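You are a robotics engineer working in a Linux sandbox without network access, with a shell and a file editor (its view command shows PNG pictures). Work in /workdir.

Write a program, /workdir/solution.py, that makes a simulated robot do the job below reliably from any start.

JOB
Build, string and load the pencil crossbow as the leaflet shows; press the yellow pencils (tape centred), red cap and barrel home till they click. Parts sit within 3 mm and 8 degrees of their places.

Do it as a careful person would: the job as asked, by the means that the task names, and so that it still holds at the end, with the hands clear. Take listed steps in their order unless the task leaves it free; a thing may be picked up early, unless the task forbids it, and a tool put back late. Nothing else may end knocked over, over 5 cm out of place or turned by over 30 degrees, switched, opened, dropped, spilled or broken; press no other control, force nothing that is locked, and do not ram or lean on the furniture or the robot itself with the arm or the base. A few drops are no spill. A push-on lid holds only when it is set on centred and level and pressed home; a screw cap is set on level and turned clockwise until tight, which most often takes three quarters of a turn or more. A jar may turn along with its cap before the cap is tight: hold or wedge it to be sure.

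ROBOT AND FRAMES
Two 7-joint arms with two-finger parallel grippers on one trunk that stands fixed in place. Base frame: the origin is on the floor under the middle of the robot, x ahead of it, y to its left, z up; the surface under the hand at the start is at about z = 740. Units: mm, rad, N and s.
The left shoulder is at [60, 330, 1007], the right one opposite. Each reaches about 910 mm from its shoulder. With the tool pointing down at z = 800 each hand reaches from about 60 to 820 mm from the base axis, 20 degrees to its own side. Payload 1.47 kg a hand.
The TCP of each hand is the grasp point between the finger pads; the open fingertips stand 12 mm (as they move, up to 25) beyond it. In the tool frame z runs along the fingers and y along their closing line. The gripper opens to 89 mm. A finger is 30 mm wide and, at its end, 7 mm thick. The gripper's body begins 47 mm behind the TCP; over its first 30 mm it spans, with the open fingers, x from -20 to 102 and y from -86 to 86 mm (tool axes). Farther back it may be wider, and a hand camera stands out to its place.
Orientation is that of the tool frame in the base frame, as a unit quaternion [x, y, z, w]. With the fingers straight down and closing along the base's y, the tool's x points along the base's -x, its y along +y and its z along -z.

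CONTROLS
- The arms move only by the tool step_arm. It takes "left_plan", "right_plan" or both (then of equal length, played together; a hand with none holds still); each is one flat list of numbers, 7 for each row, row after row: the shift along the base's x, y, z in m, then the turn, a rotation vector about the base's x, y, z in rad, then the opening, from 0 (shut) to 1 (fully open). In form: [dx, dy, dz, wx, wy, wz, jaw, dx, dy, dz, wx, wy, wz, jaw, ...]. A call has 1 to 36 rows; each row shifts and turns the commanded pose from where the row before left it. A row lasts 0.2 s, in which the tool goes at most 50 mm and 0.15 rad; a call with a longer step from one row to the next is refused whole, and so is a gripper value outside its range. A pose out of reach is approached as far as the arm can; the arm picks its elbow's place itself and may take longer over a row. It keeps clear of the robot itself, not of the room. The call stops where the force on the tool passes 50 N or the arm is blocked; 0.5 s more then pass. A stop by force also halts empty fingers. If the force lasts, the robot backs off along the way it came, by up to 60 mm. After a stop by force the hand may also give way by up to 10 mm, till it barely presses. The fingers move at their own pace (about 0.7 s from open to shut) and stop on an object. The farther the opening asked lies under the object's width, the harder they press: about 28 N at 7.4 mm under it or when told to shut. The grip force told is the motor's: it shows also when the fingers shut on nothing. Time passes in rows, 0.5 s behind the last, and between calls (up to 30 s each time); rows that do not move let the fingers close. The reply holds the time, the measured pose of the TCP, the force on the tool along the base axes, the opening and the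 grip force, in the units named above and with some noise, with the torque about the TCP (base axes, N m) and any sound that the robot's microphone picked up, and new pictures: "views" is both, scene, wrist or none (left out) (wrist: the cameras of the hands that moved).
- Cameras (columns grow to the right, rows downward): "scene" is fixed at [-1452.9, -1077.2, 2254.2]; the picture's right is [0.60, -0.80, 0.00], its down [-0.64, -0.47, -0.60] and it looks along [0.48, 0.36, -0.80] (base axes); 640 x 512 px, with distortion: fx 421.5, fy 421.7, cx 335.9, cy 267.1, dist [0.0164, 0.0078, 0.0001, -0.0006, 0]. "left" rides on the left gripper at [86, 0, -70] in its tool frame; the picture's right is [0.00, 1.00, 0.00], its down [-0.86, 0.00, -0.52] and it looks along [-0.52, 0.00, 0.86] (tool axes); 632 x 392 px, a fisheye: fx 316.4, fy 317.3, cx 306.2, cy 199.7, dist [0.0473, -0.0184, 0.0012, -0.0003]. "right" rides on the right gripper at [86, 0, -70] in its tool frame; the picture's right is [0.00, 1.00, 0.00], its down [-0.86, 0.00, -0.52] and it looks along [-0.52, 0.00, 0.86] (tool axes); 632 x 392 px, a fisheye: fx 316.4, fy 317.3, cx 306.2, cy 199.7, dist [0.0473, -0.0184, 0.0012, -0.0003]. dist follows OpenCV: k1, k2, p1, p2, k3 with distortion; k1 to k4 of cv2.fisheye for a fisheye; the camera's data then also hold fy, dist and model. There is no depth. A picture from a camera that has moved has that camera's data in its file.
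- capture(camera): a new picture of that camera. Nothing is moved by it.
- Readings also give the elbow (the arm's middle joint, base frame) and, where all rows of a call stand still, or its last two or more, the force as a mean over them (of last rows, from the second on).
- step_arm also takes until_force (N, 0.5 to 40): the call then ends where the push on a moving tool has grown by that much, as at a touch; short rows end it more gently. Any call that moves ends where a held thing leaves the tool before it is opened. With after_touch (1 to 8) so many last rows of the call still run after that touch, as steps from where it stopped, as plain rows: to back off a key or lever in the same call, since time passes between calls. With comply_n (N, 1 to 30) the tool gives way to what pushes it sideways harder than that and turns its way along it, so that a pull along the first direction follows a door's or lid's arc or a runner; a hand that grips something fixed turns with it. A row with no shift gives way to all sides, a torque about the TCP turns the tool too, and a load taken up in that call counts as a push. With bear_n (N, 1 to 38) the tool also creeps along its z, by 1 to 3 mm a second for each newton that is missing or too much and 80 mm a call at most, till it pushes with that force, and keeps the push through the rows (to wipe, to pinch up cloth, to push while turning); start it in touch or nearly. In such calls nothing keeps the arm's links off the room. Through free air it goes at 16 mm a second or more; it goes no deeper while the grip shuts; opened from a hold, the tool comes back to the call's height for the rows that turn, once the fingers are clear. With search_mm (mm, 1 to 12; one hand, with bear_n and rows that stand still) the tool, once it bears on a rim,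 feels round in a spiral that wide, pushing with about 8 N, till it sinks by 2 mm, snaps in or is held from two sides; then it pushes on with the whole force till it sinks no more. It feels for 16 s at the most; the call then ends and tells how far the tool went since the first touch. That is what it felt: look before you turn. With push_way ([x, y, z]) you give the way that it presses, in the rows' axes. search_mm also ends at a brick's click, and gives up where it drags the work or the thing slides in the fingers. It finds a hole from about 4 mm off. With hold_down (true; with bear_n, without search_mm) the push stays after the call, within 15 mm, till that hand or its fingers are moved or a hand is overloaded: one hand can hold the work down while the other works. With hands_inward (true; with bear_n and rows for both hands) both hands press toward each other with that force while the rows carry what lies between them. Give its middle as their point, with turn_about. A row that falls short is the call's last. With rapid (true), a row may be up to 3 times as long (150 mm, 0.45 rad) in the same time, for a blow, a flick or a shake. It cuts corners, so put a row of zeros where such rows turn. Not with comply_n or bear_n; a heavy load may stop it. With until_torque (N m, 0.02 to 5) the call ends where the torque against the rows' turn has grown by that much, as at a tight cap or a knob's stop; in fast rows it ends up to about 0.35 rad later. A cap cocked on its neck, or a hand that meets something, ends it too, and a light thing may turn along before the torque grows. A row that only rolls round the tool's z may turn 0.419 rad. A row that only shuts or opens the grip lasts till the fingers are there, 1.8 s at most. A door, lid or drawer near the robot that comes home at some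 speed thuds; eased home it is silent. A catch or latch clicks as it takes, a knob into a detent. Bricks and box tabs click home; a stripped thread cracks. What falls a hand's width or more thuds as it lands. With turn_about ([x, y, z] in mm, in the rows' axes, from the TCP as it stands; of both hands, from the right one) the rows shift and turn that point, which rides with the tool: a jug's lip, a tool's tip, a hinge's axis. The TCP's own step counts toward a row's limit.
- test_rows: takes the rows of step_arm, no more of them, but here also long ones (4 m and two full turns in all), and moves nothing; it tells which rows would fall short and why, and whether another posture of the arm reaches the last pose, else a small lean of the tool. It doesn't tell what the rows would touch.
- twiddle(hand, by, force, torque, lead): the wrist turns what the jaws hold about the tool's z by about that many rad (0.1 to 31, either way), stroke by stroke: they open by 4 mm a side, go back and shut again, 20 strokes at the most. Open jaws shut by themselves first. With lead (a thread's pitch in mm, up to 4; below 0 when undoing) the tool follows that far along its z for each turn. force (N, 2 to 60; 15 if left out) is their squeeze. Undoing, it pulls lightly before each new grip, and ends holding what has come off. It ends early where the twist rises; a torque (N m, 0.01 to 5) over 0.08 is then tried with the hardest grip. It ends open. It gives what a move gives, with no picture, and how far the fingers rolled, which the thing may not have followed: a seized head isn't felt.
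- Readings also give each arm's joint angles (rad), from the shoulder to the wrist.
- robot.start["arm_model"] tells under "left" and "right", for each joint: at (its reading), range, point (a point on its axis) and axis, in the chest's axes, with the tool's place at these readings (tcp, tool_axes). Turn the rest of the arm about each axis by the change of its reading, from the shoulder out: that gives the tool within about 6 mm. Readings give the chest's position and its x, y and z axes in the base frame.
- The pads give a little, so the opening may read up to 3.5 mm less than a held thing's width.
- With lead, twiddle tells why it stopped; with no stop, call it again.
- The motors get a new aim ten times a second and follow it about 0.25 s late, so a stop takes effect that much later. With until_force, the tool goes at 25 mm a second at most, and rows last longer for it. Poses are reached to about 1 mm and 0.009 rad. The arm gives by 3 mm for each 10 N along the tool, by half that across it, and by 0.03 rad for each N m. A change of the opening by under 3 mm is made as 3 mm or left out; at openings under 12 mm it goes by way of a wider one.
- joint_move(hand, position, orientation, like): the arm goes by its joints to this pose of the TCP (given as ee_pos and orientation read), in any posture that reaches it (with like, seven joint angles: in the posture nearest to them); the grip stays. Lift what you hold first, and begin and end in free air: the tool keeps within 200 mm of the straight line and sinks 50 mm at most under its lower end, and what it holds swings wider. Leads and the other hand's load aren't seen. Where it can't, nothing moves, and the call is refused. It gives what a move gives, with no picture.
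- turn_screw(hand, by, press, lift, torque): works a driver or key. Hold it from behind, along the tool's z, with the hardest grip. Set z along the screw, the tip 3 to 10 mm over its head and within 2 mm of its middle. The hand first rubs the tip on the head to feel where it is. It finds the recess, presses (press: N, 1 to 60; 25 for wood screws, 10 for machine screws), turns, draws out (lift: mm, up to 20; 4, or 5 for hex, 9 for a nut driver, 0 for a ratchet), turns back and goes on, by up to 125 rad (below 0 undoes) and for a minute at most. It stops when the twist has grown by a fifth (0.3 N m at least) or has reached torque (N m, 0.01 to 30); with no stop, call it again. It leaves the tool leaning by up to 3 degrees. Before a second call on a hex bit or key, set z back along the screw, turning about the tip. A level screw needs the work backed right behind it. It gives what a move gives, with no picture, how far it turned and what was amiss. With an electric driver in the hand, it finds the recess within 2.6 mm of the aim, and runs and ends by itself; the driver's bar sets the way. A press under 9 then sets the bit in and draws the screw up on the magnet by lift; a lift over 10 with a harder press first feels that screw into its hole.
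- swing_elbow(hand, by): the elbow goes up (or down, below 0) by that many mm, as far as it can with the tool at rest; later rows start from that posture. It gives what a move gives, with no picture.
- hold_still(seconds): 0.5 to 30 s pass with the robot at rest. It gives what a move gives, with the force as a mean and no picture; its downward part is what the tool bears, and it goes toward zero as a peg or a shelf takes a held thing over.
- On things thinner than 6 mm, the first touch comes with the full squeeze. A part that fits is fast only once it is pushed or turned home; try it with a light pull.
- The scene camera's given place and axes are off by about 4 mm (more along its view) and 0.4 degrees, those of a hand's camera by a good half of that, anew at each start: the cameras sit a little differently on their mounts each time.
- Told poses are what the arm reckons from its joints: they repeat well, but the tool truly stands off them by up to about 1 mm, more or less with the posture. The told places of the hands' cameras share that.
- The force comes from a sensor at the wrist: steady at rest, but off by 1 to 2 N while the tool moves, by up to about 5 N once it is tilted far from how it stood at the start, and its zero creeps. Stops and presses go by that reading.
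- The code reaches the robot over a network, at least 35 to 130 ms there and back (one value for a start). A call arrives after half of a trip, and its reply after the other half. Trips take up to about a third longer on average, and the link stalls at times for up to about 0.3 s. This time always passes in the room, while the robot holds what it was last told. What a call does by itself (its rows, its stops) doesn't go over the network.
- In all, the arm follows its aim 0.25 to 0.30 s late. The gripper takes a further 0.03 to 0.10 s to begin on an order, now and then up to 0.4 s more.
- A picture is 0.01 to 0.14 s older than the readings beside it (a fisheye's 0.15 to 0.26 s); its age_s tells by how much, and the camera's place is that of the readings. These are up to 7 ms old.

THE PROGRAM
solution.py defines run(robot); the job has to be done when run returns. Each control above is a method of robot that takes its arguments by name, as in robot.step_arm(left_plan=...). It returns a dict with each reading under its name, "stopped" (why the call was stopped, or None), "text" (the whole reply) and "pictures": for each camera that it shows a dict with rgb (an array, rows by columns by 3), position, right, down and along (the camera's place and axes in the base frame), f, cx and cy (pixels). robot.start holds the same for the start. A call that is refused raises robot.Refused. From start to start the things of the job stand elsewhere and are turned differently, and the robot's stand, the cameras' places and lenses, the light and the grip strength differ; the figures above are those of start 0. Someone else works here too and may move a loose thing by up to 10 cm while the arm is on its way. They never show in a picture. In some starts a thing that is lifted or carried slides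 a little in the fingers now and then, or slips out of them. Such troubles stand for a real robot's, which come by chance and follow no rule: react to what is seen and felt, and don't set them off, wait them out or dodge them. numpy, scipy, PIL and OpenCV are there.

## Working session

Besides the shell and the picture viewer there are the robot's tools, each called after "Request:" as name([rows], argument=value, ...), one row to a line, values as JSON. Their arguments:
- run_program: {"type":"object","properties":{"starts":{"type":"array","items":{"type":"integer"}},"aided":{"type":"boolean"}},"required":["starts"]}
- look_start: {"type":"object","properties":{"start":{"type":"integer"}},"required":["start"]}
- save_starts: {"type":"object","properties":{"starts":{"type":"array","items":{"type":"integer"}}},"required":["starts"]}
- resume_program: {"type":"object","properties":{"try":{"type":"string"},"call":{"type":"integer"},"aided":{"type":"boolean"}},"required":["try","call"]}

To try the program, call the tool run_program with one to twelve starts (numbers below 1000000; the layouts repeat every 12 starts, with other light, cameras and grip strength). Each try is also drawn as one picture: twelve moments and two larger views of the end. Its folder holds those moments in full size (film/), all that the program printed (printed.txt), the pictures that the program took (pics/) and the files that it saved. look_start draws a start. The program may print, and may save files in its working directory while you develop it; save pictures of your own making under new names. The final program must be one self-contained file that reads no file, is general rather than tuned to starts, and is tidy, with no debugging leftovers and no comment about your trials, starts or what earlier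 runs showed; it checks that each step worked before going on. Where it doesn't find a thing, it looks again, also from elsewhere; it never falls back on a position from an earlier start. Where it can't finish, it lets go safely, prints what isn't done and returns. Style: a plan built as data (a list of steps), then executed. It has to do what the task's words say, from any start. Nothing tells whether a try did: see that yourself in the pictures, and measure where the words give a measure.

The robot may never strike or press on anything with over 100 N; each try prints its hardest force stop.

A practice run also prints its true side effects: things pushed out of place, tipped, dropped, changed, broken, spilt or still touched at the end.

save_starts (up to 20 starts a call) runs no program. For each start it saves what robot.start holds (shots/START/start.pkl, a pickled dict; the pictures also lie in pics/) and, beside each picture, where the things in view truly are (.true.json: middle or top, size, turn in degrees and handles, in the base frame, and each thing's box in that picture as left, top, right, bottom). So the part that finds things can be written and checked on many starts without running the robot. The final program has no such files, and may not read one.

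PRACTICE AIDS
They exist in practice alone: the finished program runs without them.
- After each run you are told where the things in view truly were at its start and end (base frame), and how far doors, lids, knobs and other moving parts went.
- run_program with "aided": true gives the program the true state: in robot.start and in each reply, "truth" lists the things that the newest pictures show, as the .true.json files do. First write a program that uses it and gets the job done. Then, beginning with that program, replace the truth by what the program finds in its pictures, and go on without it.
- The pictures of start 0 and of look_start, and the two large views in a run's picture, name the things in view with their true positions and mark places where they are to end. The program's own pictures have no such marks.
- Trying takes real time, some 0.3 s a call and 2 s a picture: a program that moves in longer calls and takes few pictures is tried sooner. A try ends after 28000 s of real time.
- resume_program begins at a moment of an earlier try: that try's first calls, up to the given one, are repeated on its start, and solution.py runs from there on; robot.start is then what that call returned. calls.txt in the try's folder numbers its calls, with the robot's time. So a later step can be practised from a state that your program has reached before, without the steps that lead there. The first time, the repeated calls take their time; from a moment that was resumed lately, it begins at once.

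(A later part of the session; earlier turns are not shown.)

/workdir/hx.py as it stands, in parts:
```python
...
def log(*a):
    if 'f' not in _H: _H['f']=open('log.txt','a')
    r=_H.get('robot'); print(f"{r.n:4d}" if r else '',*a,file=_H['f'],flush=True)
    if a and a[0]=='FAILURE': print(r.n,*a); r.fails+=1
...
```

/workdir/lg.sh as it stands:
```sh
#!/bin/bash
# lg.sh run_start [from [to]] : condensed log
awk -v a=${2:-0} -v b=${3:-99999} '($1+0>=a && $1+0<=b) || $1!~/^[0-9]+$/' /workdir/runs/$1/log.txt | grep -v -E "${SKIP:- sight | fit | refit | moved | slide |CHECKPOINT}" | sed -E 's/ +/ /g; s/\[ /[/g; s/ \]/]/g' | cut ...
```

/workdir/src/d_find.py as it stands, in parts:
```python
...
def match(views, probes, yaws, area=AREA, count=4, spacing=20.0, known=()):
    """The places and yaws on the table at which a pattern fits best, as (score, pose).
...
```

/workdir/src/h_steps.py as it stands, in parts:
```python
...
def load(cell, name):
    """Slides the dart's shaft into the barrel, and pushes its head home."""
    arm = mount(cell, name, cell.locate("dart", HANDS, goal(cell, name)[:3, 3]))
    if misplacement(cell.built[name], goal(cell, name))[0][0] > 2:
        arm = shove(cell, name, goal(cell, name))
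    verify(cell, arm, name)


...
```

```bash
cd /workdir && SKIP="refit|moved| slide " ./lg.sh 030_start139 | head -90
```

```text
1062 STEP confirm left band 0 1364.0
1072 pressed 27 [4.99 0.72 -0.85 -0.15 0.8 0.01] [-1.7 -0.7 4.7] 0
1073 # 1387.6 {'heard': 'snap'}
1073 pressed 34 [5.81 -3.23 1.15 0.67 0.37 0.01] [-2.3 0. 4.6] 1
1081 verify cap [0.24 0.36 -0.01 -0.03 -0.16 0.07] [0.78, 0.78] [1.95, 1.95] ERR [-1.14 -0.21 0.24] true yaw -85.0 tilt 0
1091 pressed 23 [0.56 -0.58 0.25 0.22 0.24 0.15] [-1.6 -1. 3.1] 0
1092 pressed 30 [1.15 -0.33 0.25 0.12 -0.11 -0.31] [-1.9 -1. 4.] 0
1093 pressed 37 [1.35 -0.41 0.25 -0. 0.12 -0.2] [-2.2 -1.5 4.8] 0
1101 verify barrel [-0.2 0.31 0.25 -0. -0.47 0.58] [0.77, 0.77] [2.08, 2.09] ERR [-0.67 -0.27 0.85] true yaw -85.0 tilt 18
1107 verify left band [-0.58 -0.01 -0.2 0.25 1.38 -0.4] [0.78, 0.78] [1.51, 1.51] ERR [-0.87 0.44 0.4] true yaw -86.0 tilt 0
1107 CHECKPOINT 19 cpu 3 rss 182 01:26
1107 STEP check_string left tip 0 1431.3
1113 string [1. 1. 1. 1. 0.9 0.9 0.8 0.2 0. 0. 0. 0.2 0.7 0.9 0.9 0.9 0.9 1. 1. 1. 1.]
1113 string [1. 1. 1. 1. 1. 1. 1. 0.9 0.3 0. 0. 0. 0. 0.5 0.9 1. 1. 1. 0.9 0.8 0.8]
1113 CHECKPOINT 20 cpu 3 rss 190 01:26
1113 STEP load dart 0 1435.6
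1124 sight dart 1.92 [370.93 402.43 766.]
1124 fit dart [373.86 401.32 766.01] tilt 0 [0.76 0.27 1.4] True
1124 sight dart 2.19 [373.36 400.43 766.]
1124 fit dart [373.86 401.31 766.02] tilt 0 [0.76 0.27 1.4] True
1155 sight dart 1.14 [727.56 -330.95 745.]
1155 sight dart 0.92 [757.56 -327.95 745.]
1155 sight dart 0.84 [808.56 -288.95 745.]
1155 sight dart 0.71 [847.56 -348.95 757.]
1155 sight dart 0.7 [286.56 -132.95 765.]
1155 sight dart 0.7 [814.56 -342.95 773.]
1155 fit dart [739.45 -336.26 742.05] tilt 2 [0.41 0.06 0.84] True
1155 fit dart [767.51 -332.67 742.71] tilt 5 [0.42 0.08 0.96] True
1155 fit dart [818.58 -296.89 745.17] tilt 2 [0.19 0.04 0.69] True
1162 sight dart 0.73 [754.51 -330.67 745.]
1162 fit dart [745.8 -334.24 743.93] tilt 5 [0.31 0.11 0.92] True
1162 sight dart 0.81 [680.51 -379.95 780.]
1162 sight dart 0.8 [743.51 -331.95 745.]
1162 sight dart 0.77 [722.51 -379.95 773.]
1162 fit dart [765.91 -330.13 747.72] tilt 10 [0.35 0.13 0.98] True
1196 sight dart 0.81 [859.59 -345.94 745.]
1196 sight dart 0.78 [721.59 -330.94 745.]
1196 sight dart 0.77 [856.59 -375.94 745.]
1196 sight dart 0.72 [274.59 -138.94 773.]
1196 sight dart 0.66 [817.59 -348.94 773.]
1196 fit dart [865.52 -355.47 744.28] tilt 1 [0.42 0.06 0.98] True
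1196 fit dart [721.79 -334.87 741.98] tilt 3 [0.49 0.08 1.04] True
1196 fit dart [848.31 -374.36 743.02] tilt 2 [0.16 0.04 0.71] True
1203 sight dart 0.89 [738.79 -332.87 745.]
1203 fit dart [745. -332.97 747.91] tilt 10 [0.26 0.09 0.85] True
1203 sight dart 0.91 [844.79 -379.94 780.]
1203 sight dart 0.77 [754.79 -331.94 745.]
1203 fit dart [721.55 -332.68 742.84] tilt 3 [0.44 0.14 1.08] True
1237 sight dart 0.81 [859.56 -342.83 745.]
1237 sight dart 0.8 [850.56 -372.83 745.]
1237 sight dart 0.74 [823.56 -309.83 745.]
1237 sight dart 0.73 [274.56 -138.83 773.]
1237 sight dart 0.66 [826.56 -351.83 773.]
1237 sight dart 0.6 [781.56 -336.83 757.]
1237 fit dart [865.65 -355.22 744.67] tilt 0 [0.41 0.08 0.98] True
1237 fit dart [848.32 -374.47 742.9] tilt 3 [0.17 0.04 0.72] True
1237 fit dart [825.95 -298.28 742.34] tilt 0 [0.08 0.02 0.39] True
1244 sight dart 0.52 [858.65 -359.22 780.]
1244 fit dart [865.51 -358.34 742.64] tilt 4 [0.33 0.15 0.98] True
1244 sight dart 1.08 [745.65 -331.83 745.]
1244 sight dart 0.81 [772.65 -319.83 773.]
1244 fit dart [745.03 -329.43 754.18] tilt 11 [0.3 0.1 0.87] True
1244 FAILURE no dart was found load>locate
1244 STEP load dart 1 1595.2
1278 sight dart 2.15 [373.51 398.02 773.]
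1278 sight dart 1.63 [295.51 395.02 773.]
1278 sight dart 1.51 [304.51 431.02 773.]
1278 fit dart [372.06 400.66 769.94] tilt 0 [0.83 0.22 1.55] True
1278 fit dart [296.15 391.54 763.44] tilt 3 [0.21 0.12 0.57] True
1278 fit dart [300.88 428. 761.3] tilt 3 [0.27 0.1 0.72] True
1288 sight dart 2.0 [377.06 399.66 766.]
1288 fit dart [374.28 401.26 766.15] tilt 0 [0.74 0.25 1.43] True
1288 sight dart 2.2 [372.51 400.66 766.]
1288 sight dart 1.15 [288.51 394.66 752.]
1288 fit dart [374.29 401.26 766.14] tilt 0 [0.74 0.25 1.43] True
1288 studied dart [374.28 401.26 766.15] tilt 0.3 yaw 173.3 0.74 ERR [0.28 -0.74 0.15] true yaw 173.0 tilt 1
1288 choose dart 480 140 1 1 left cost 0.38 w 3 open 14 drop 0.0 tip [-19. 0. -5.] lean 0>0 yaw 173>-85 seatcost 0.0
1294 last look [0.6 -0.31 -0. 0. 0.01 0.03] 0.72 0.74
1297 picked [0.18 -0.24 -0.07 -0.25 -0.25 -0.18] opening 3.2 width 3 force [-0.7 -0.3 0.]
1301 ENOUGH
1301 END 1670.5 cpu 29
```

```bash
cd /workdir && cat src/d_find.py
```

```text
# ---------------------------------------------------------------- colours

# Colours are logs of red and blue over green, counted from those of the wooden boards.
HUES = {"green": (-0.73, -0.31), "blue": (-0.57, 0.76), "orange": (0.43, -0.57), "pink": (0.32, 0.25),
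        "yellow": (0.08, -0.68), "red": (0.84, 0.11)}
SOLID = (*HUES, "black")
BROWN, GREY, BLACK = (0.19, -0.12), (-0.11, 0.14), (-0.115, 0.195)


@functools.lru_cache(8)
def chroma(view):
    """Each pixel's colour, as two logs of ratios, and the log of its brightness."""
    logs = np.log(cv2.GaussianBlur(view.rgb.astype(np.float32), (0, 0), 0.8) + 4)
    return np.dstack([logs[..., 0] - logs[..., 1], logs[..., 2] - logs[..., 1], logs.mean(2)])


def learn_wood(views):
    """Finds the colour that the boards have in the pictures of one camera."""
    pixels = np.vstack([chroma(v)[::3, ::3].reshape(-1, 3) for v in views])
    pixels, mount = pixels[pixels[:, 2] > np.percentile(pixels[:, 2], 60), :2], views[0].mount
    for width in (0.07, 0.06, 0.05, 0.04, 0.03, 0.03, 0.03):
        weight = np.exp(-0.5 * (((pixels - mount.wood) / width) ** 2).sum(1))
        mount.wood = weight @ pixels / weight.sum()


def ramp(x, low, high):
    return np.clip((x - low) / (high - low), 0, 1)


@functools.lru_cache(8)
def relief(view):
    """How much brighter each pixel is than those around it, with boards and table brought to one level."""
    blueness = np.clip((chroma(view)[..., :2] - view.mount.wood) @ unit(GREY) / np.linalg.norm(GREY), 0, 1.3)
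    level = chroma(view)[..., 2] + 0.24 * cv2.GaussianBlur(blueness, (0, 0), 1.0)
    around = cv2.medianBlur(np.clip(80 * (level - 2.8), 0, 255).astype(np.uint8), 81) / 80 + 2.806
    return (level - around).astype(np.float32)


def cornered(view, weight):
    """How much the edges around each pixel run in different directions, counting them by a weight."""
    gx, gy = gradient(chroma(view) * np.float32([1.5, 1.5, 1]))
    xx, yy, xy = (gx * gx).sum(2), (gy * gy).sum(2), (gx * gy).sum(2)
    power = xx + yy + 1e-9
    edges = np.dstack([power, xx - yy, 2 * xy]) * (weight * ramp(np.sqrt(power), 0.018, 0.04) / power)[..., None]
    edges = cv2.GaussianBlur(edges, (0, 0), 4.2 * view.focal[0] / (view.eye()[2] - TABLE))
    return np.clip(3 * (edges[..., 0] - np.hypot(edges[..., 1], edges[..., 2])), 0, 1)


@functools.lru_cache(24)
def colour_map(view, colour):
    """How much each pixel looks like the colour, from 0 to 1."""
    tint, light = chroma(view)[..., :2] - np.float32(view.mount.wood), chroma(view)[..., 2]
    if colour in HUES:
        size, way = np.linalg.norm(HUES[colour]), unit(HUES[colour])
        along, across = tint @ way, tint @ [-way[1], way[0]]
        like = ramp(along / size, 0.3, 0.6) * np.exp(-(across / (0.06 + 0.25 * np.abs(along))) ** 2)
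    elif colour == "wood":
        like = np.exp(-0.5 * (tint ** 2).sum(2) / 0.055 ** 2)
    elif colour == "brown":
        like = np.exp(-0.5 * ((tint - BROWN) ** 2).sum(2) / 0.09 ** 2) * ramp(-relief(view), 0, 0.2)
    elif colour == "black":
        dark = ramp(np.percentile(light, 90) - light, 0.7, 1.15) * ramp(np.linalg.norm(tint - BLACK, axis=2), 0.21, 0.12)
        like = cv2.morphologyEx(np.float32(dark), cv2.MORPH_CLOSE, cv2.getStructuringElement(cv2.MORPH_ELLIPSE, (7, 7)))
    elif colour == "rough":
        vivid = cv2.dilate(ramp(np.linalg.norm(tint - [-0.05, 0.05], axis=2), 0.2, 0.35), np.ones((7, 7)))
        bright = ramp(cv2.GaussianBlur(light, (0, 0), 3) - np.percentile(light, 90), -0.8, -0.55)
        like = cornered(view, bright * (1 - vivid))
    elif colour == "print":
        fine = light - cv2.GaussianBlur(light, (0, 0), 3)
        like = ramp(cv2.GaussianBlur(np.abs(fine), (0, 0), 4), 0.015, 0.04)
    else:
        stands_out = np.maximum(ramp(relief(view), 0.05, 0.15), 0.6 * ramp(-relief(view), 0.12, 0.3))
        like = stands_out * ramp(np.linalg.norm(tint - [-0.06, 0.06], axis=2), 0.14, 0.08)
    return like.astype(np.float32)


def outline_mask(view, pieces, T, margin):
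    """1 in the picture where convex pieces stand, and for a margin of pixels around them."""
    mask = np.zeros(view.rgb.shape[:2], np.uint8)
    for piece in pieces:
        pixels = view.project(apply(T, ((piece[:, None] + piece) / 2).reshape(-1, 3)))
        cv2.fillConvexPoly(mask, cv2.convexHull(np.clip(pixels, -2000, 2000).round().astype(np.int32)), 1)
    return cv2.dilate(mask, np.ones((2 * margin + 1,) * 2))


@functools.lru_cache(8)
def finger_mask(view):
    """1 where the hand stands in its camera's way."""
    outline = zip(view.opening / 2 + np.array([0, 12, 0, 45]), fingertip(view.opening) - np.array([0, 0, 60, 60]))
    pieces = mirrored([np.array([[x, y, z] for y, z in outline for x in (-18, 18)])], 1)
    return outline_mask(view, pieces, view.tool(), 4)


def shows(view, point, margin=15):
    pixel = view.project(point)
    return bool(view.inside(pixel, margin)) and not sample(finger_mask(view), pixel)


# ---------------------------------------------------------------- searching the table

CELL = 3.0
BOARDS = ("jig", "rack", "tray")
AREA = (185, 960, -560, 700)


def unexplained(view, colour, known):
    """A colour's likeness, less what known bodies account for. Of a board, these are its edges and its rests."""
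    mask = np.zeros(view.rgb.shape[:2], np.uint8)
    for body in [body for body in known if body.seen_at(view) is not None]:
        board = body.kind in BOARDS
        if colour != "black" or body.kind != "rack":
            mask |= outline_mask(view, body.shape.pieces[board:], body.seen_at(view), 4)
        if board and colour != "rough":
            slab = body.shape.pieces[0]
            for a, b, _, _ in faces_and_edges(slab)[1]:
                line = view.project(apply(body.T, np.linspace(slab[a], slab[b], 16)))
                cv2.polylines(mask, [np.clip(line, -2000, 2000).round().astype(np.int32)], False, 1, 6)
    return colour_map(view, colour) * (1 - np.float32(0.8) * mask)


def atlas(views, colour, height, area, known):
    """A colour's likeness on a level plane over the table, as a mean over the views."""
    x, y = np.meshgrid(np.arange(*area[:2], CELL), np.arange(*area[2:], CELL), indexing="ij")
    points = np.dstack([x, y, np.full(x.shape, TABLE + height)])
    total, weights = np.zeros(x.shape), np.full(x.shape, 1e-3)
    for view in views:
        pixels = view.project(points)
        weight = view.inside(pixels) * (1 - sample(finger_mask(view), pixels)) * unit(view.eye() - points)[..., 2] ** 3
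        total += weight * sample(unexplained(view, colour, known), pixels)
        weights += weight
    return (total / weights).astype(np.float32)


def match(views, probes, yaws, area=AREA, count=4, spacing=20.0, known=()):
    """The places and yaws on the table at which a pattern fits best, as (score, pose).

    Each probe is a colour, a height, points (x, y) and a weight: below 0 where the colour should be lacking.
    """
    margin = int(max(np.linalg.norm(p[2], axis=1).max() for p in probes) / CELL) + 2
    maps = {}
    for colour, height, _, _ in probes:
        if (colour, height) not in maps:
            maps[colour, height] = atlas(views, colour, height, np.add(area, CELL * margin * np.array([-1, 1, -1, 1])), known)
    rows, columns = np.array(next(iter(maps.values())).shape) - 2 * margin
    best, best_yaw = np.full((rows, columns), -9, np.float32), np.zeros((rows, columns))
    for yaw in yaws:
        score = np.zeros_like(best)
        for colour, height, points, weight in probes:
            part = np.zeros_like(best)
            for i, j in margin + np.round(np.array(points) @ turn(EZ, yaw)[:2, :2].T / CELL).astype(int):
                part += maps[colour, height][i:i + rows, j:j + columns]
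            score += part * (weight / len(points))
        best_yaw[score > best] = yaw
        best = np.maximum(best, score)
    found = []
    for _ in range(count):
        i, j = np.unravel_index(best.argmax(), best.shape)
        found.append((float(best[i, j]), shift(area[0] + CELL * i, area[2] + CELL * j, TABLE) @ turn(EZ, best_yaw[i, j])))
        cv2.circle(best, (int(j), int(i)), int(spacing / CELL), -9, -1)
    return found


def rim(x0, x1, y0, y1, inset, count=8):
    corners = np.array([(x0 + inset, y0 + inset), (x1 - inset, y0 + inset), (x1 - inset, y1 - inset), (x0 + inset, y1 - inset)])
    return np.vstack([np.linspace(a, b, count, endpoint=False) for a, b in zip(corners, np.roll(corners, -1, 0))])


def wooden(height, *limits):
    return [("wood", height, rim(*limits, 6), 1), ("wood", height, rim(*limits, -9), -1)]


def lattice(xs, ys):
    return np.array(list(itertools.product(xs, ys)), float)


PATTERNS = {
    "jig": wooden(26, -165, 75, -87.5, 87.5) + [
        ("brown", 58, [(32, 0), (48, 0), (-14, 0), (0, 14), (0, -14), (0, 34), (0, -34), (-86, 6), (-86, -6)], 1)],
    "rack": wooden(BOARD, -110, 110, -150, 150) + [
        ("brown", 19, [(x + s * 6, y) for x, y, _, _ in RACK_RESTS for s in (-1, 1)], 1),
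        ("green", 25, lattice([0, 40], [-60, 10, 80]), 0.4), ("yellow", 25, lattice([-80, -40], [-60, -15, 35, 80]), 0.4)],
    "tray": wooden(BOARD, -110, 110, -150, 150) + [("brown", 19, [r[:2] for r in TRAY_RESTS], 0.3)],
    "leaflet": [("print", z, lattice([z * 147 / 264], np.linspace(-190, 190, 12)), 0.33) for z in (0, 50, 110)] + [
        ("print", z, lattice([z * 147 / 264], [-235, 235]), -0.1) for z in (0, 50, 110)] + [
        ("print", 0, lattice([-16, -24], np.linspace(-190, 190, 12)), -0.7)],
}


ON_TABLE = (30, 30, 0.01, 1e-4, 1e-4, 0.2)
LEVEL = (30, 30, 30, 1e-4, 1e-4, 0.5)
ON_AXIS = (30, 30, 30, 1e-3, 0.1, 0.1)
COLOURS = {"saddle": "blue", "cap": "red", "tip": "orange", "yellow": "yellow", "green": "green", "barrel": "black",
           "band": "rough", "peg": "rough", "dart": "pale"}
RODS = ("yellow", "green", "barrel", "dart")
LEAST_SCORE = collections.defaultdict(lambda: 0.45, peg=0.33, dart=0.4, barrel=0.5)
LEAST_MERIT = collections.defaultdict(lambda: 1.3, peg=1.1, dart=1.4)


class Part(Body):
    """A body of a known kind."""

    def __init__(self, kind, T, spread=None, hand=None):
        super().__init__(SHAPES[kind], T, spread, hand, COLOURS.get(kind))
        self.kind, self.plausible = kind, True

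    def spot(self):
        return self.T @ shift(*anchor(self.kind))

    def convincing(self):
        return self.plausible and self.score > LEAST_SCORE[self.kind]


def anchor(kind):
    """The point of a part at which its pattern is sighted."""
    return SHAPES[kind].centre if kind in ("peg", "dart") else SHAPES[kind].weight_centre


def ring(radius, count=12):
    return radius * np.array([[np.cos(a), np.sin(a)] for a in 2 * np.pi * np.arange(count) / count])


def part_pattern(kind, z):
    """The probes for a part whose middle is at a height, and the yaws to try."""
    colour = COLOURS[kind]
    if kind == "peg":
        return [(colour, z, lattice(range(-33, 34, 6), [-6, 0, 6]), 1), (colour, z, rim(-54, 54, -28, 28, 0, 5), -1)], range(0, 180, 10)
    if kind not in RODS:
        inner, outer = {"saddle": (9, 28), "cap": (11, 48), "tip": (6, 36), "band": (10, 26)}[kind]
        return [(colour, z, np.vstack([ring(inner, 8), ring(inner / 2, 4)]), 1), (colour, z, ring(outer), -1)], [0]
    half = {"yellow": 84, "green": 84, "barrel": 37, "dart": 32}[kind]
    along = np.linspace(-half, half, 15)
    probes = [(colour, z, lattice(along[np.abs(along) > 15] if kind == "yellow" else along, [0]), 1),
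              (colour, z, lattice(along, [-10, 10]), -1)]
    if kind == "dart":
        return probes + [("pink", z, lattice([36, 40, 44], [-2, 2]), 1.5)], range(0, 360, 3)
    return probes + [(colour, z, lattice([-half - 12, half + 12], [0]), -0.3)], np.arange(0, 180, 3 if half < 50 else 1.5)


@functools.lru_cache(None)
def resting_attitudes(kind):
    """The ways in which a part can lie on a level top."""
    shape = SHAPES[kind]
    hull, ups = ConvexHull(shape.corners), []
    for corners, plane in zip(shape.corners[hull.simplices], hull.equations):
        foot = shape.weight_centre - (plane[:3] @ shape.weight_centre + plane[3]) * plane[:3]
        if (np.linalg.lstsq(np.vstack([corners.T, np.ones(3)]), np.r_[foot, 1], rcond=None)[0] > -0.02).all():
            ups += [-plane[:3]] * all(angle(-plane[:3], S[:3, :3] @ up) > 10 for up in ups for S in SYMMETRIES[kind])
    return [pose(Rotation.align_vectors([EZ], [up])[0].as_matrix()) for up in ups]


def attitudes(kind, spot, thorough):
    """Orientations from which to look for a part."""
    if kind in RODS:
        slopes = (0, 5, -5, 10, -10, 16, -16, 24, -24) if thorough else (0,)
        return [turn(EZ, heading(spot[:3, 0]) + yaw) @ turn(EY, slope) for yaw in (0, -2, 2) for slope in slopes]
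    span = {"saddle": 90, "band": 180}.get(kind, 360)
    resting = [turn(EZ, yaw) @ R for R in resting_attitudes(kind) for yaw in range(0, span if R[2, 2] > 0.9 else 360, 12)]
    leaning = [turn(EZ, yaw + way) @ turn(EX, 20) @ turn(EZ, -way) for yaw in range(0, span, 12) for way in range(0, 360, 60)]
    any_way = [pose(R) for R in Rotation.random(900 * (kind == "tip"), random_state=1).as_matrix()]
    return resting + (leaning + any_way) * thorough


def gap(a, b, limit):
    """How far apart two bodies are, up to a limit; below 0 where they overlap."""
    if np.linalg.norm(a.middle() - b.middle()) < a.shape.radius + b.shape.radius + limit:
        for one, other in ((a, b), (b, a)):
            points = apply(inverse(other.T) @ one.T, one.shape.skin)
            points = points[(np.abs(points - other.shape.centre) < other.shape.half + limit).all(1)]
            if len(points):
                limit = min(limit, -other.shape.depth(points).max())
    return limit


def clearance(body, others, limit):
    """How far a body is from the table and from other bodies, up to a limit."""
    low = body.heights()[0]
    limit = min(limit, low - TABLE)
    for other in others:
        if other.heights()[1] > low - limit:
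            limit = gap(body, other, limit)
    return limit


def colour_cover(part, view):
    """How well a part's outline and the patch of its colour cover each other, from 0 to 1."""
    mask, like = outline_mask(view, part.shape.pieces, part.T, 0), colour_map(view, part.colour)
    margin = (4 if part.kind in RODS else 12) * view.focal[0] / np.linalg.norm(view.eye() - part.middle())
    seen = outline_mask(view, part.shape.pieces, part.T, min(int(margin), 40)) * (1 - finger_mask(view))
    return (like * mask * seen).sum() / ((np.maximum(like, mask) * seen).sum() + 1)


def judge(part, views, screens):
    """Rates a fitted pose by its edges, by the colour that it covers and by whether the part could lie so."""
    free = clearance(part, screens, 15)
    sunk = max(-clearance(part, [body for body in screens if body.kind in BOARDS], 0) - 1.5 - (part.kind in RODS), 0)
    cover = np.mean([colour_cover(part, view) for view in views]) if part.colour in SOLID else 0.5
    part.agreement = agreement(part, views, screens)
    part.merit = part.score + part.agreement + cover - 0.16 * sunk - 0.04 * np.clip(-free - 2, 0, 4) - 0.02 * max(free - 2, 0)
    part.plausible = cover > 0.25 and free < 12
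    return part


def levelled(part):
    """The nearest pose in which a part stands upright, if there is one within 25 degrees."""
    up = max((part.T[:3, :3] @ S[:3, 2] for S in SYMMETRIES[part.kind]), key=lambda up: up[2])
    if part.kind in RODS or angle(up, EZ) > 25:
        return None
    return nudged(part.T, np.r_[0, 0, 0, unit(np.cross(up, EZ)) * np.radians(angle(up, EZ))])


def recognise(kind, spot, views, screens, thorough, hunch=None):
    """The best fitting pose of a part that was sighted at a spot. A hunch is one more pose to start from."""
    place, seeds, fits = spot[:3, 3], [], []
    scale = np.mean([v.focal[0] / np.linalg.norm(v.eye() - place) for v in views])
    shifts = grid(*{"peg": (14, 8, 8), "cap": (10, 6, 6)}.get(kind, (6, 6, 6)), step=2)

    def refine(T, spread=ON_AXIS if kind in RODS else LOOSE):
        part = Part(kind, T, spread)
        align(part, views, grid(3, 3, 3), screens)
        fits.append(judge(fit([part], views, (max(2.5 * scale, 3), 3, 2, 1.5), screens, settle=False), views, screens))

    def best():
        return max(fits, key=lambda part: part.merit)

    for R in attitudes(kind, spot, thorough):
        part = Part(kind, shift(*place) @ R @ shift(*-anchor(kind)))
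        moves = apply(R, shifts)
        moves[:, 2] = np.maximum(moves[:, 2], TABLE - 2 - part.heights()[0])
        seeds.append((align(part, views, moves, most=None if kind in RODS else 100, blur=max(1.5, round(1.2 * scale))), part.T))
    seeds = [T for _, T in sorted(seeds, key=lambda seed: -seed[0])]
    for T in seeds[:12 if thorough and kind not in RODS else 4] + [hunch] * (hunch is not None):
        refine(T)
    if kind == "tip":
        for T in [best().T @ turn(EZ, yaw) @ turn(EX, flip) for yaw in (0, 90, 180, 270) for flip in (0, 180)]:
            refine(T)
    if thorough and kind in RODS:
        refine(sweep(Part(kind, best().T), views, 18, screens).T)
    for degrees in (9, 5) if thorough else ():
        if best().score < LEAST_SCORE[kind] + 0.2:
            about, back = best().spot(), shift(*-anchor(kind))
            for axis, sign in itertools.product(np.eye(3)[kind in RODS:], (1, -1)):
                refine(about @ turn(axis, sign * degrees / (3 if kind in RODS else 1)) @ back)
    for part in sorted(fits, key=lambda part: -part.merit)[:3]:
        if levelled(part) is not None:
            refine(levelled(part), LEVEL)
            fits[-1].merit += 0.06 if part.colour == "rough" else 0.015
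    return best()


def sight(kind, views, area, known, heights, count=1):
    """The spots within an area that look most like a part, known bodies apart."""
    masks = [b for b in known if COLOURS[kind] in ("rough", "black") or b.kind not in BOARDS]
    masks += [Part("label", b.T) for b in masks if b.kind in ("rack", "tray")]
    matches = [(score, raised(T, z)) for z in heights for score, T in match(views, *part_pattern(kind, z), area, count, 32, masks)]
    jig, spots = next(body for body in known if body.kind == "jig"), []
    for score, T in sorted(matches, key=lambda m: -m[0]):
        borne = T[2, 3] < TABLE + 42 or jig.shape.depth(apply(inverse(jig.T), [*T[:2, 3], TABLE + 13])) > -30
        if score > 0.2 and borne and all(np.linalg.norm((T - other)[:2, 3]) > 28 for other in spots):
            log("      sight", kind, round(score, 2), T[:3, 3])
            spots.append(T)
    return spots[:count]


def focused(spot, colour, views):
    """A spot moved along the line of sight to where the views agree best on a colour around it."""
    ray = np.mean([view.eye() for view in views], axis=0) - spot[:3, 3]
    moves = np.outer(np.arange(max(TABLE + 4 - spot[2, 3], -36), 37, 2), ray / ray[2])
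    points = spot[:3, 3] + moves[:, None] + grid(24, 24, 0, step=3)
    like = np.array([sample(colour_map(view, colour), view.project(points)) for view in views])
    return shift(*moves[(like.var(0).sum(1) / (like.mean(0).sum(1) + 1e-3)).argmin()]) @ spot


def identify(kind, spots, views, known, thorough, hunch=None):
    """The best fit of a part at any of the spots, the likelier ones coming first. None where no view shows them."""
    fits = []
    for rank, spot in enumerate(spots):
        near = sorted((v for v in views if shows(v, spot[:3, 3])), key=lambda v: np.linalg.norm(v.eye() - spot[:3, 3]))[:3]
        if near:
            part = recognise(kind, spot, near, known, thorough, hunch)
            if thorough and kind not in RODS and apart(part.spot(), spot)[0] > 5:
                part = max(part, recognise(kind, part.spot(), near, known, thorough), key=lambda part: part.merit)
            log("      fit", kind, part.middle(), "tilt", round(angle(part.T[:3, 2], EZ)), np.array([part.score, part.agreement, part.merit]), part.plausible)
            fits.append((part.merit + 0.3 * part.plausible - 0.04 * rank, part))
    return max(fits, key=lambda entry: entry[0])[1] if fits else None


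def find_furniture(kind, views, taken):
    """The jig, a board or the leaflet, in pictures of the whole table."""
    for _, T in match(views, PATTERNS[kind], range(-45, 46, 2) if kind == "leaflet" else range(0, 360, 3), spacing=60):
        body = Part(kind, T, ON_TABLE)
        if all(np.linalg.norm(body.middle() - other.middle()) > 150 for other in taken):
            return fit([body], views, (12, 8, 5, 3) if kind == "jig" else (6, 4, 3, 2), taken, settle=False)
    raise Failure(f"the {kind} was not found")
```

```bash
cd /workdir && cat dev.py; ls runs/030_start139 | head -30; grep -h "fit dart" runs/02[3457]_*/log.txt | awk '{print}' | sed -E 's/ +/ /g' | grep -v "74[0-9]\.[0-9]*\]" | head -150 | awk '{print $(NF-3),$(NF-2),$(NF-1)}' | sort -k3 | tr '\n' ';'
```

```text
import sys,glob,os,pickle,json,inspect,time
import numpy as np
np.set_printoptions(suppress=True,precision=2,linewidth=170)
for _f in sorted(glob.glob('/workdir/src/*.py')):
    exec(compile(open(_f).read(),_f,'exec'),globals())
from scipy.optimize import least_squares
def ld(f): return np.load(f,allow_pickle=True).item()
def defaults(f): return {k:v.default for k,v in inspect.signature(f).parameters.items()}
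def crop(view,P,half,size=400,bodies=(),gain=1.15,label=None,fing=True):
    P=np.array(P,float); C=view.camera(); o=C[:3,3]; z=P-o; D=np.linalg.norm(z); z/=D
    x=-C[:3,0]; x=unit(x-z*(x@z)); y=np.cross(z,x)
    g=(np.arange(size)-(size-1)/2)/(size/2)*half
    u,v=np.meshgrid(g,g); m=view.project(P+u[...,None]*x+v[...,None]*y).astype(np.float32)
    im=cv2.remap(np.ascontiguousarray(view.rgb[:,:,::-1]),m[...,0],m[...,1],cv2.INTER_CUBIC)
    im=np.clip(255*(im/255.)**0.8*gain,0,255).astype(np.uint8)
    others=list(bodies)+([Body(fingers(view.opening),np.eye(4),hand=view.hand)] if fing else [])
    for k,b in enumerate(bodies):
        if b.seen_at(view) is None: continue
        idx,_=visible_edges(view,b,others); d=apply(b.seen_at(view),b.shape.points[idx])-o; d=d*(D/(d@z))[:,None]
        for p in np.stack([d@x,d@y],-1)/half*(size/2)+(size-1)/2:
            if abs(p).max()<5000: cv2.circle(im,(int(p[0]*4),int(p[1]*4)),4,[(255,255,0),(255,0,255),(0,255,255),(0,255,0)][k%4],-1,cv2.LINE_AA,2)
    if label is not None: cv2.putText(im,str(label),(5,18),0,0.55,(0,0,255),2)
    return im
def sheet(ims,cols,name='/workdir/v/a.png'):
    ims=list(ims)
    while len(ims)%cols: ims=ims+[np.zeros_like(ims[0])]
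    cv2.imwrite(name,np.vstack([np.hstack(ims[i:i+cols]) for i in range(0,len(ims),cols)]))
def fitdims(fn,par,free,groups,reaches=(3,2,1.5),spacing=1,screens=(),wprior=0.3):
    """groups: list of (body, views); the body's shape is replaced"""
    par=dict(par)
    for reach in reaches:
        sh=Shape(fn(**par),spacing); obs=[]
        for b,vs in groups:
            b.shape=sh
            for v in vs:
                m=measure(v,b,[b]+list(screens)+list(getattr(b,'screens',[])),reach)
                if m: obs.append((groups.index((b,vs)),v,sh.source[m[0]],m[1],m[2],m[4]*m[5]))
        G=len(groups); N=len(obs)
        def res(x):
            p=dict(par); p.update(zip(free,x[6*G+3*N:])); V=np.vstack(fn(**p)); out=[]
            for i,(gi,v,s,u,n,q) in enumerate(obs):
                b=groups[gi][0]; T=b.seen_at(v)@nudged(np.eye(4),x[6*gi:6*gi+6]*[1,1,1,.03,.03,.03]*(b.spread is not None))
                a,c=V[s[:,0].astype(int)],V[s[:,1].astype(int)]
                out.append(((v.project(apply(T,a+(c-a)*s[:,2:])+x[6*G+3*i:6*G+3*i+3]*(b.hand is None))-u)*n).sum(1)*np.sqrt(q))
            return np.r_[np.concatenate(out),x[:6*G]*.05,x[6*G:6*G+3*N]*2,wprior*(x[6*G+3*N:]-x0[6*G+3*N:])]
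        x0=np.r_[np.zeros(6*G+3*N),[par[k] for k in free]]
        r=least_squares(res,x0,loss='cauchy',f_scale=max(.4,reach/5),max_nfev=10); x=r.x
        for gi,(b,vs) in enumerate(groups): b.T=b.T@nudged(np.eye(4),x[6*gi:6*gi+6]*[1,1,1,.03,.03,.03]*(b.spread is not None))
        par.update(zip(free,x[6*G+3*N:]))
    print(fn.__name__,'med',np.median(np.abs(r.fun)).round(3),{k:round(float(v),2) for k,v in par.items()})
    for b,vs in groups: b.shape=Shape(fn(**par),spacing)
    return par
def loadk(f,mounts=None):
    d=pickle.load(open(f,'rb')); v=View.__new__(View)
    mounts={} if mounts is None else mounts
    if d['hand'] not in mounts:
        m=Mount.__new__(Mount); m.told=d['told']; m.error=d['merr'].copy(); m.wood=d.get('wood',np.array([.03,-.25])); mounts[d['hand']]=m
    v.mount=mounts[d['hand']]
    for k in ('hand','rgb','focal','middle','dist','reading','error','opening'): setattr(v,k,d[k])
    v.size=np.array(v.rgb.shape[1::-1]); v.maps={}; v.raw=d; v.tag=f[:-4].split('_')[-1]; v.file=f
    return v
def loadrun(d,pat='*'):
    m={}; return [loadk(f,m) for f in sorted(glob.glob(f'/workdir/runs/{d}/k_*_{pat}.pkl'))]
def truth(s):
    th={}
    for f in glob.glob(f'/workdir/shots/{s%12}/pics/*.true.json'):
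        for t in json.load(open(f))['things']: th[(t['name'],tuple(t['centre']))]=t
    return list(th.values())
def load008(s):
    vs=loadrun(f'008_start{s}')
    for h in HANDS: learn_wood([v for v in vs if v.hand==h and v.tag=='survey'])
    return vs
def tpose(t): return shift(*t['centre'])@turn(EZ,t['yaw'] or 0)
NAMES={'saddle':'cross saddle','cap':'cross cap','tip':'string tip','band':'wound band','peg':'banded clothes peg','yellow':'taped pencil','green':'stock pencil','barrel':'short barrel','dart':'eraser-tipped dart'}
def loadcal(s):
    al=load008(s); c=pickle.load(open(f'/workdir/v/cal{s}.pkl','rb'))
    for v in al: v.mount.error=c['err'][v.hand]
    return al,[Body(SHAPES[k],T) for k,T in zip(('jig','rack','tray','leaflet'),c['T'])]
def rel(A,B):
    d=twist_between(np.eye(4),inverse(A)@B); return np.r_[d[:3],np.degrees(d[3:])]
def log(*a): print(*a) if VERB else None
VERB=0
def K(run,n):
    f=glob.glob(f'/workdir/runs/{run}/k_{n:04d}_*.pkl')[0]; v=loadk(f); v.bodies=[Part(k,T) for k,T in v.raw['bodies']]; v.load=v.raw['load'] and Part(*v.raw['load'],hand=v.hand); return v
def full(v,bodies=(),scale=1):
    im=np.clip(255*(np.ascontiguousarray(v.rgb[:,:,::-1])/255.)**0.8*1.15,0,255).astype(np.uint8); im=cv2.resize(im,None,fx=scale,fy=scale,interpolation=cv2.INTER_CUBIC)
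    others=list(bodies)+[Body(fingers(v.opening),np.eye(4),hand=v.hand)]
    for k,b in enumerate(bodies):
        idx,_=visible_edges(v,b,others)
        for p in (v.project(apply(b.seen_at(v),b.shape.points[idx]))+.5)*scale-.5: cv2.circle(im,(int(p[0]*4),int(p[1]*4)),2,[(255,255,0),(255,0,255),(0,255,255),(0,255,0)][k%4],-1,cv2.LINE_AA,2)
    return im
def held(v,half=30,size=330,over=True):
    return crop(v,apply(v.tool(),[0,0,fingertip(v.opening)-5]),half,size,[v.load] if over and v.load else [])
def KS(run,a,b,tag='*'):
    ns=[int(f.split('/k_')[1][:4]) for f in sorted(glob.glob(f'/workdir/runs/{run}/k_*_{tag}.pkl'))]
    vs=[K(run,n) for n in ns if a<=n<=b]; m={}
    for v in vs: v.mount=m.setdefault(v.hand,v.mount)
    return vs
def TR(v,kind): return [t for t in v.raw['truth'] if NAMES[kind] in t['name']]
def TRUTH(p): return ''
calls.txt
cp_19.pkl
cp_20.pkl
film
film.png
k_1078_examine.pkl
k_1081_examine.pkl
k_1098_examine.pkl
k_1101_examine.pkl
k_1104_examine.pkl
k_1107_examine.pkl
k_1110_checkstring.pkl
k_1113_checkstring.pkl
k_1121_study.pkl
k_1124_study.pkl
k_1129_survey.pkl
k_1132_survey.pkl
k_1136_survey.pkl
k_1139_survey.pkl
k_1146_survey.pkl
k_1149_survey.pkl
k_1152_survey.pkl
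k_1155_survey.pkl
k_1159_study.pkl
k_1162_study.pkl
k_1170_survey.pkl
k_1173_survey.pkl
k_1177_survey.pkl
k_1180_survey.pkl
k_1187_survey.pkl
22 [0.12 0.06;[0.5 0.29 0.17];3 [0.36 0.18;[0.15 0.05 0.2;[0.15 0.05 0.2;0 [0.67 0.24;0 [0.69 0.25;0 [0.7 0.25;1 [0.67 0.25;1 [0.69 0.25;0 [0.68 0.26;0 [0.71 0.26;0 [0.72 0.26;0 [0.73 0.26;0 [0.7 0.27;0 [0.72 0.27;0 [0.73 0.27;0 [0.74 0.27;0 [0.74 0.27;0 [0.74 0.28;0 [0.75 0.28;0 [0.75 0.28;0 [0.75 0.28;0 [0.75 0.28;0 [0.75 0.28;0 [0.76 0.28;0 [0.76 0.28;0 [0.77 0.28;0 [0.77 0.28;0 [0.78 0.28;0 [0.79 0.28;1 [0.77 0.28;0 [0.73 0.29;0 [0.76 0.29;0 [0.77 0.29;0 [0.78 0.29;1 [0.73 0.29;1 [0.78 0.29;0 [0.78 0.3;0 [0.78 0.3;0 [0.78 0.3;0 [0.83 0.3;0 [0.84 0.3;2 [0.86 0.3;0 [0.81 0.31;0 [0.83 0.31;0 [0.83 0.31;0 [0.83 0.31;0 [0.83 0.31;0 [0.84 0.31;0 [0.84 0.31;0 [0.84 0.31;0 [0.84 0.31;0 [0.84 0.31;0 [0.84 0.31;0 [0.84 0.31;0 [0.84 0.31;0 [0.84 0.31;0 [0.85 0.31;0 [0.85 0.31;0 [0.85 0.31;0 [0.86 0.31;0 [0.87 0.31;1 [0.83 0.31;1 [0.83 0.31;1 [0.84 0.31;1 [0.84 0.31;3 [0.88 0.31;0 [0.84 0.32;0 [0.84 0.32;0 [0.85 0.32;0 [0.85 0.32;0 [0.81 0.33;0 [0.82 0.33;1 [0.81 0.33;1 [0.82 0.33;0 [0.79 0.34;0 [0.82 0.34;0 [0.82 0.34;0 [0.82 0.34;0 [0.82 0.34;0 [0.82 0.34;0 [0.83 0.34;0 [0.83 0.34;0 [0.83 0.34;0 [0.83 0.34;0 [0.84 0.34;0 [0.84 0.34;0 [0.84 0.34;0 [0.84 0.34;0 [0.79 0.35;2 [0.81 0.35;0 [0.83 0.36;2 [0.82 0.36;0 [0.85 0.37;4 [0.83 0.37;3 [0.81 0.38;3 [0.8 0.39;3 [0.82 0.4;[0.25 0.14 0.63];[0.16 0.08 0.74];[0.39 0.19 0.97];[0.5 0.16 1.06];[0.54 0.17 1.09];[0.58 0.22 1.27];[0.61 0.18 1.29];[0.64 0.18 1.32];[0.64 0.18 1.32];[0.65 0.25 1.35];[0.61 0.26 1.36];[0.76 0.24 1.36];[0.71 0.18 1.39];[0.8 0.25 1.41];[0.8 0.25 1.42];[0.74 0.2 1.43];[0.73 0.21 1.44];[0.73 0.21 1.44];[0.8 0.27 1.44];[0.8 0.27 1.44];[0.82 0.24 1.44];[0.83 0.28 1.44];[0.83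 0.28 1.44];[0.82 0.27 1.45];[0.87 0.28 1.45];[0.87 0.28 1.45];[0.75 0.2 1.46];[0.81 0.25 1.46];[0.81 0.25 1.46];[0.82 0.27 1.46];[0.82 0.27 1.47];[0.83 0.28 1.47];[0.78 0.2 1.48];[0.8 0.26 1.48];[0.8 0.26 1.49];[0.83 0.28 1.49];[0.79 0.21 1.51];[0.79 0.22 1.51];[0.8 0.21 1.51];[0.87 0.29 1.52];[0.8 0.24 1.53];[0.79 0.25 1.54];[0.84 0.27 1.61];[0.82 0.32 1.64];0.27 0.2 ];0.27 1.4 ];0.27 1.4 ];0.28 1.5 ];0.28 1.5 ];0.3 1.5 ];0.3 1.5 ];
```

```bash
cd /workdir && export OMP_NUM_THREADS=1 && cat > st1.py <<'E'
import glob,re,pickle,numpy as np,collections,os
NAMES={'saddle':'cross saddle','cap':'cross cap','tip':'string tip','band':'wound band','peg':'banded clothes peg','yellow':'taped pencil','green':'stock pencil','barrel':'short barrel','dart':'eraser-tipped dart'}
R=collections.defaultdict(list)
for d in sorted(glob.glob('runs/02[3457]_*')+glob.glob('runs/03*')):
    cache={}
    for l in open(d+'/log.txt'):
        m=re.match(r'\s*(\d+)\s+fit (\w+) \[(.*?)\] tilt (\d+) \[(.*?)\] (\w+)',l)
        if not m: continue
        n=int(m[1]); f=glob.glob(f'{d}/k_{n:04d}_*.pkl')
        if not f or 'survey' in f[0] or 'calib' in f[0]: continue
        if n not in cache: cache[n]=pickle.load(open(f[0],'rb'))['truth']
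        p=np.array(m[3].split(),float); s=np.array(m[5].split(),float)
        ts=[np.linalg.norm(p-t['centre']) for t in cache[n] if NAMES[m[2]] in t['name']]
        R[m[2]].append((min(ts) if ts else 999,s,m[6],d[5:],n))
for k,v in R.items():
    good=sorted([(s[2],s[0],d,n) for e,s,p,d,n in v if e<3]); bad=sorted([(s[2],s[0],round(e),p,d,n) for e,s,p,d,n in v if e>=3 and p=='True'],reverse=True)
    print(k,len(good),len(bad)); print('  good low',[(float(a),float(b),c,d) for a,b,c,d in good[:8]]); print('  bad high',[(float(a),float(b),e,c,d) for a,b,e,p,c,d in bad[:8]])
E
python st1.py
```

```text
saddle 24 1
  good low [(2.0, 0.69, '025_start126', 91), (2.02, 0.69, '027_start139', 92), (2.03, 0.64, '027_start133', 92), (2.05, 0.66, '027_start136', 92), (2.05, 0.7, '027_start138', 92), (2.05, 0.71, '025_start127', 92), (2.11, 0.68, '025_start124', 92), (2.12, 0.73, '025_start121', 93)]
  bad high [(0.51, 0.16, 53, '025_start128', 92)]
yellow 52 0
  good low [(1.7, 0.65, '027_start132', 171), (1.7, 0.7, '025_start129', 129), (1.72, 0.67, '027_start132', 236), (1.74, 0.66, '025_start123', 197), (1.74, 0.68, '027_start137', 197), (1.74, 0.69, '025_start127', 135), (1.74, 0.71, '027_start136', 137), (1.75, 0.68, '027_start136', 197)]
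  bad high []
green 49 0
  good low [(1.78, 0.71, '025_start130', 232), (1.95, 0.81, '025_start130', 329), (1.95, 0.83, '027_start132', 335), (1.96, 0.83, '027_start142', 290), (1.98, 0.84, '027_start132', 296), (1.99, 0.84, '025_start129', 282), (2.01, 0.75, '027_start133', 293), (2.02, 0.76, '027_start137', 297)]
  bad high []
cap 28 0
  good low [(1.89, 0.63, '025_start129', 329), (1.94, 0.61, '027_start137', 340), (1.95, 0.7, '027_start141', 328), (2.01, 0.69, '025_start125', 351), (2.01, 0.73, '027_start132', 494), (2.01, 0.75, '027_start132', 438), (2.05, 0.62, '027_start132', 382), (2.05, 0.63, '025_start120', 332)]
  bad high []
band 109 73
  good low [(1.46, 0.59, '025_start125', 496), (1.46, 0.59, '025_start125', 496), (1.47, 0.58, '025_start129', 490), (1.47, 0.58, '025_start129', 490), (1.51, 0.61, '025_start120', 1279), (1.51, 0.61, '025_start120', 1279), (1.51, 0.61, '025_start126', 495), (1.51, 0.61, '025_start126', 495)]
  bad high [(1.74, 0.91, 539, '025_start127', 1093), (1.66, 0.72, 60, '025_start121', 425), (1.5, 0.67, 472, '025_start127', 647), (1.5, 0.67, 470, '025_start127', 914), (1.49, 0.66, 472, '025_start127', 539), (1.48, 0.7, 474, '025_start127', 1002), (1.48, 0.67, 472, '025_start127', 848), (1.47, 0.7, 407, '025_start127', 1106)]
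peg 49 11
  good low [(1.32, 0.56, '025_start130', 721), (1.32, 0.56, '025_start130', 721), (1.32, 0.57, '027_start136', 573), (1.32, 0.57, '027_start136', 573), (1.33, 0.52, '027_start137', 608), (1.33, 0.53, '027_start137', 608), (1.36, 0.55, '025_start128', 647), (1.36, 0.55, '025_start128', 647)]
  bad high [(1.15, 0.62, 373, '025_start121', 616), (0.91, 0.29, 79, '027_start141', 580), (0.91, 0.29, 79, '027_start141', 580), (0.86, 0.19, 104, '027_start142', 563), (0.86, 0.19, 104, '027_start142', 563), (0.81, 0.22, 379, '025_start121', 625), (0.81, 0.22, 379, '025_start121', 625), (0.79, 0.21, 379, '025_start121', 625)]
tip 231 13
  good low [(0.71, 0.33, '025_start130', 1101), (1.56, 0.62, '027_start140', 649), (1.69, 0.69, '027_start133', 652), (1.7, 0.64, '025_start121', 754), (1.7, 0.66, '025_start121', 754), (1.7, 0.69, '025_start130', 1200), (1.7, 0.74, '025_start128', 743), (1.72, 0.67, '027_start133', 661)]
  bad high [(2.15, 0.73, 15, '025_start128', 795), (2.1, 0.79, 15, '027_start134', 1083), (2.06, 0.81, 15, '027_start140', 658), (2.03, 0.74, 15, '027_start134', 1168), (2.02, 0.73, 15, '027_start134', 1149), (1.99, 0.75, 15, '027_start134', 1098), (1.94, 0.73, 15, '025_start128', 743), (1.94, 0.73, 15, '025_start128', 734)]
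barrel 20 0
  good low [(1.89, 0.88, '027_start139', 785), (2.05, 0.88, '027_start142', 776), (2.09, 0.86, '027_start137', 766), (2.11, 0.87, '025_start130', 880), (2.11, 0.89, '025_start129', 766), (2.18, 0.86, '027_start133', 720), (2.19, 0.87, '027_start143', 1067), (2.2, 0.87, '027_start136', 740)]
  bad high []
dart 63 20
  good low [(1.35, 0.65, '025_start123', 1044), (1.36, 0.61, '027_start136', 1110), (1.36, 0.74, '027_start139', 1085), (1.36, 0.76, '025_start130', 290), (1.36, 0.76, '027_start139', 1085), (1.39, 0.75, '027_start139', 1249), (1.4, 0.76, '027_start139', 1249), (1.4, 0.76, '030_start139', 1124)]
  bad high [(1.32, 0.61, 9, '027_start143', 1406), (1.27, 0.58, 5, '027_start133', 255), (1.08, 0.44, 813, '030_start139', 1203), (1.08, 0.42, 904, '027_start139', 1205), (0.98, 0.35, 831, '030_start139', 1162), (0.98, 0.33, 906, '030_start139', 1244), (0.95, 0.33, 833, '027_start139', 1123), (0.92, 0.33, 811, '027_start139', 1164)]
```

```bash
cd /workdir && SKIP="refit|moved| slide " ./lg.sh 027_start143 1360 1460 | head -40;  SKIP="refit|moved| slide " ./lg.sh 027_start136 1100 1125 | head -20; grep -n "refit rack\|moved rack" runs/027_start139/log.txt
```

```text
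1360 string [1. 1. 1. 1. 0.8 0.2 0. 0. 0.1 0.5 0.9 1. 1. 1. 1. 0.9 0.7 0.7 0.6 0.6 0.6]
1360 string [0.9 0.9 0.9 0.9 0.9 0.9 0.9 0.9 1. 0.9 0.5 0.1 0. 0. 0. 0.2 0.6 0.8 0.9 0.9 0.9]
1360 CHECKPOINT 20 cpu 214 rss 297 00:28
1360 STEP load dart 0 1777.0
1371 sight dart 2.13 [358.71 260.89 766.]
1371 fit dart [361.43 262.59 766.05] tilt 0 [0.8 0.26 1.4] True
1371 sight dart 2.24 [359.71 261.89 766.]
1371 fit dart [361.86 262.7 766.1] tilt 0 [0.78 0.25 1.43] True
1371 studied dart [361.86 262.7 766.1] tilt 0.2 yaw -166.0 0.78 ERR [-0.14 0.7 0.1] true yaw -166.0 tilt 8
1371 choose dart 480 245 1 1 right cost 0.24 w 3 open 14 drop 0.0 tip [-19. 0. -5.] lean 0>0 yaw -166>-95 seatcost 0.0
1380 last look [0.85 -0.58 0. -0. 0.02 -0.02] 0.8 0.78
1387 picked [-0.41 0.72 0.9 -0.01 -0.04 0.34] opening 3.2 width 3 force [-1. -0.1 0.5]
1392 in hand [0.08 -0.1 0.06 0. -0.02 0.07] 0.6 slid [1.32 -0.09 3. -0. -4.73 0.05] 0.58 ERR [0.22 0.66 0.36] true yaw -95.0 tilt 9
1392 guides -0.84 [-0.1] [0.21]
1397 touch [1.38 -0.32 -4.78 -0.32 -0.21 0.28] False
1397 FAILURE the dart did not meet its guides load>mount>enter
1397 STEP load dart 1 1825.3
1406 sight dart 1.64 [392.83 -87.63 759.]
1406 fit dart [391.31 -87.05 757.65] tilt 3 [0.61 0.21 1.32] True
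1406 sight dart 1.67 [390.83 -89.63 759.]
1406 fit dart [388.09 -87.88 750.68] tilt 10 [0.88 0.31 1.69] True
1412 sight dart 1.62 [393.09 -88.88 759.]
1412 fit dart [387.52 -87.43 749.77] tilt 11 [0.8 0.31 1.61] True
1412 studied dart [387.52 -87.43 749.77] tilt 11.2 yaw -96.1 0.8 ERR [-0.48 1.57 0.77] true yaw -98.0 tilt 46
1412 choose dart 480 250 80 2 left cost 2.05 w 3 open 14 drop 0.0 tip [-19.3 0. -2.28] lean 4>8 yaw 84>85 seatcost 0.0
1421 last look [-0.11 0.88 0.04 -0. 0.03 -0.16] 0.4 0.8
1421 FAILURE the dart is not where it was load>mount>fetch>pick>last_look
1421 STEP load dart 2 1853.4
1432 sight dart 1.61 [392.52 -91.43 759.]
1432 fit dart [387.5 -87.67 749.65] tilt 11 [0.8 0.28 1.58] True
1432 studied dart [387.5 -87.67 749.65] tilt 10.8 yaw -96.3 0.8 ERR [-0.5 1.33 0.65] true yaw -98.0 tilt 46
1432 choose dart 480 250 80 2 right cost 2.09 w 3 open 14 drop 0.0 tip [-19.3 0. -2.28] lean 3>8 yaw 84>85 seatcost 0.0
1438 last look [0.79 1.19 -0.13 0. -0.01 -0.09] 0.57 0.8
1445 picked [-0.05 -0.04 0.01 -0.12 -0.27 -0.21] opening 3.2 width 3 force [-0.1 -1.8 5.8]
1452 FAILURE the jig is not where it was load>mount>enter>sight_load
1452 STEP load dart 3 1888.2
1100 FAILURE the dart slipped out of the fingers load>mount>travel><genexpr>>swing>check_load
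1100 STEP load dart 2 1433.7
1101 # 1434.4 {'stopped': 'stopped (right hand): the held thing left the tool; the commanded pose is now the measured one', 'stopped (right hand)': 'the held thing left the tool; the command
1110 sight dart 1.37 [409.64 -63.07 745.]
1110 fit dart [413.5 -65.82 751.6] tilt 0 [0.16 0.08 0.74] True
1110 sight dart 1.68 [470.64 -2.07 752.]
1110 fit dart [464.38 -4.74 762.85] tilt 23 [0.61 0.26 1.36] True
8:  78       refit rack 0.71 3731
9:  78       moved rack [-0.71 -2.97  0.   -0.    0.    0.31]
97: 131       refit rack 0.7 1222
98: 131       moved rack [ 0.26  0.48  0.   -0.   -0.    0.01]
121: 191       refit rack 0.73 1296
122: 191       moved rack [-0.36  0.31  0.   -0.   -0.   -0.01]
145: 251       refit rack 0.74 1053
146: 251       moved rack [ 0.43 -0.4   0.   -0.   -0.   -0.  ]
162: 292       refit rack 0.72 1291
163: 292       moved rack [-0.06  0.14  0.   -0.   -0.   -0.  ]
411: 785       refit rack 0.71 1266
412: 785       moved rack [ 0.08 -0.17  0.   -0.   -0.   -0.05]
550:1085       refit rack 0.75 711
551:1085       moved rack [ 0.11  0.13  0.    0.   -0.    0.03]
558:1116       refit rack 0.79 3609
559:1116       moved rack [ 0.14 -0.53  0.    0.    0.    0.01]
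578:1157       refit rack 0.78 3598
579:1157       moved rack [-0.03  0.01  0.    0.    0.    0.  ]
600:1198       refit rack 0.78 3604
601:1198       moved rack [ 0.04  0.04  0.   -0.    0.    0.01]
621:1239       refit rack 0.79 3661
622:1239       moved rack [-0.1  -0.09  0.   -0.    0.   -0.  ]
631:1249       refit rack 0.74 700
632:1249       moved rack [-0.25  0.49  0.    0.   -0.   -0.05]
669:1356       refit rack 0.79 3624
670:1356       moved rack [ 0.53 -0.51  0.   -0.    0.    0.07]
```

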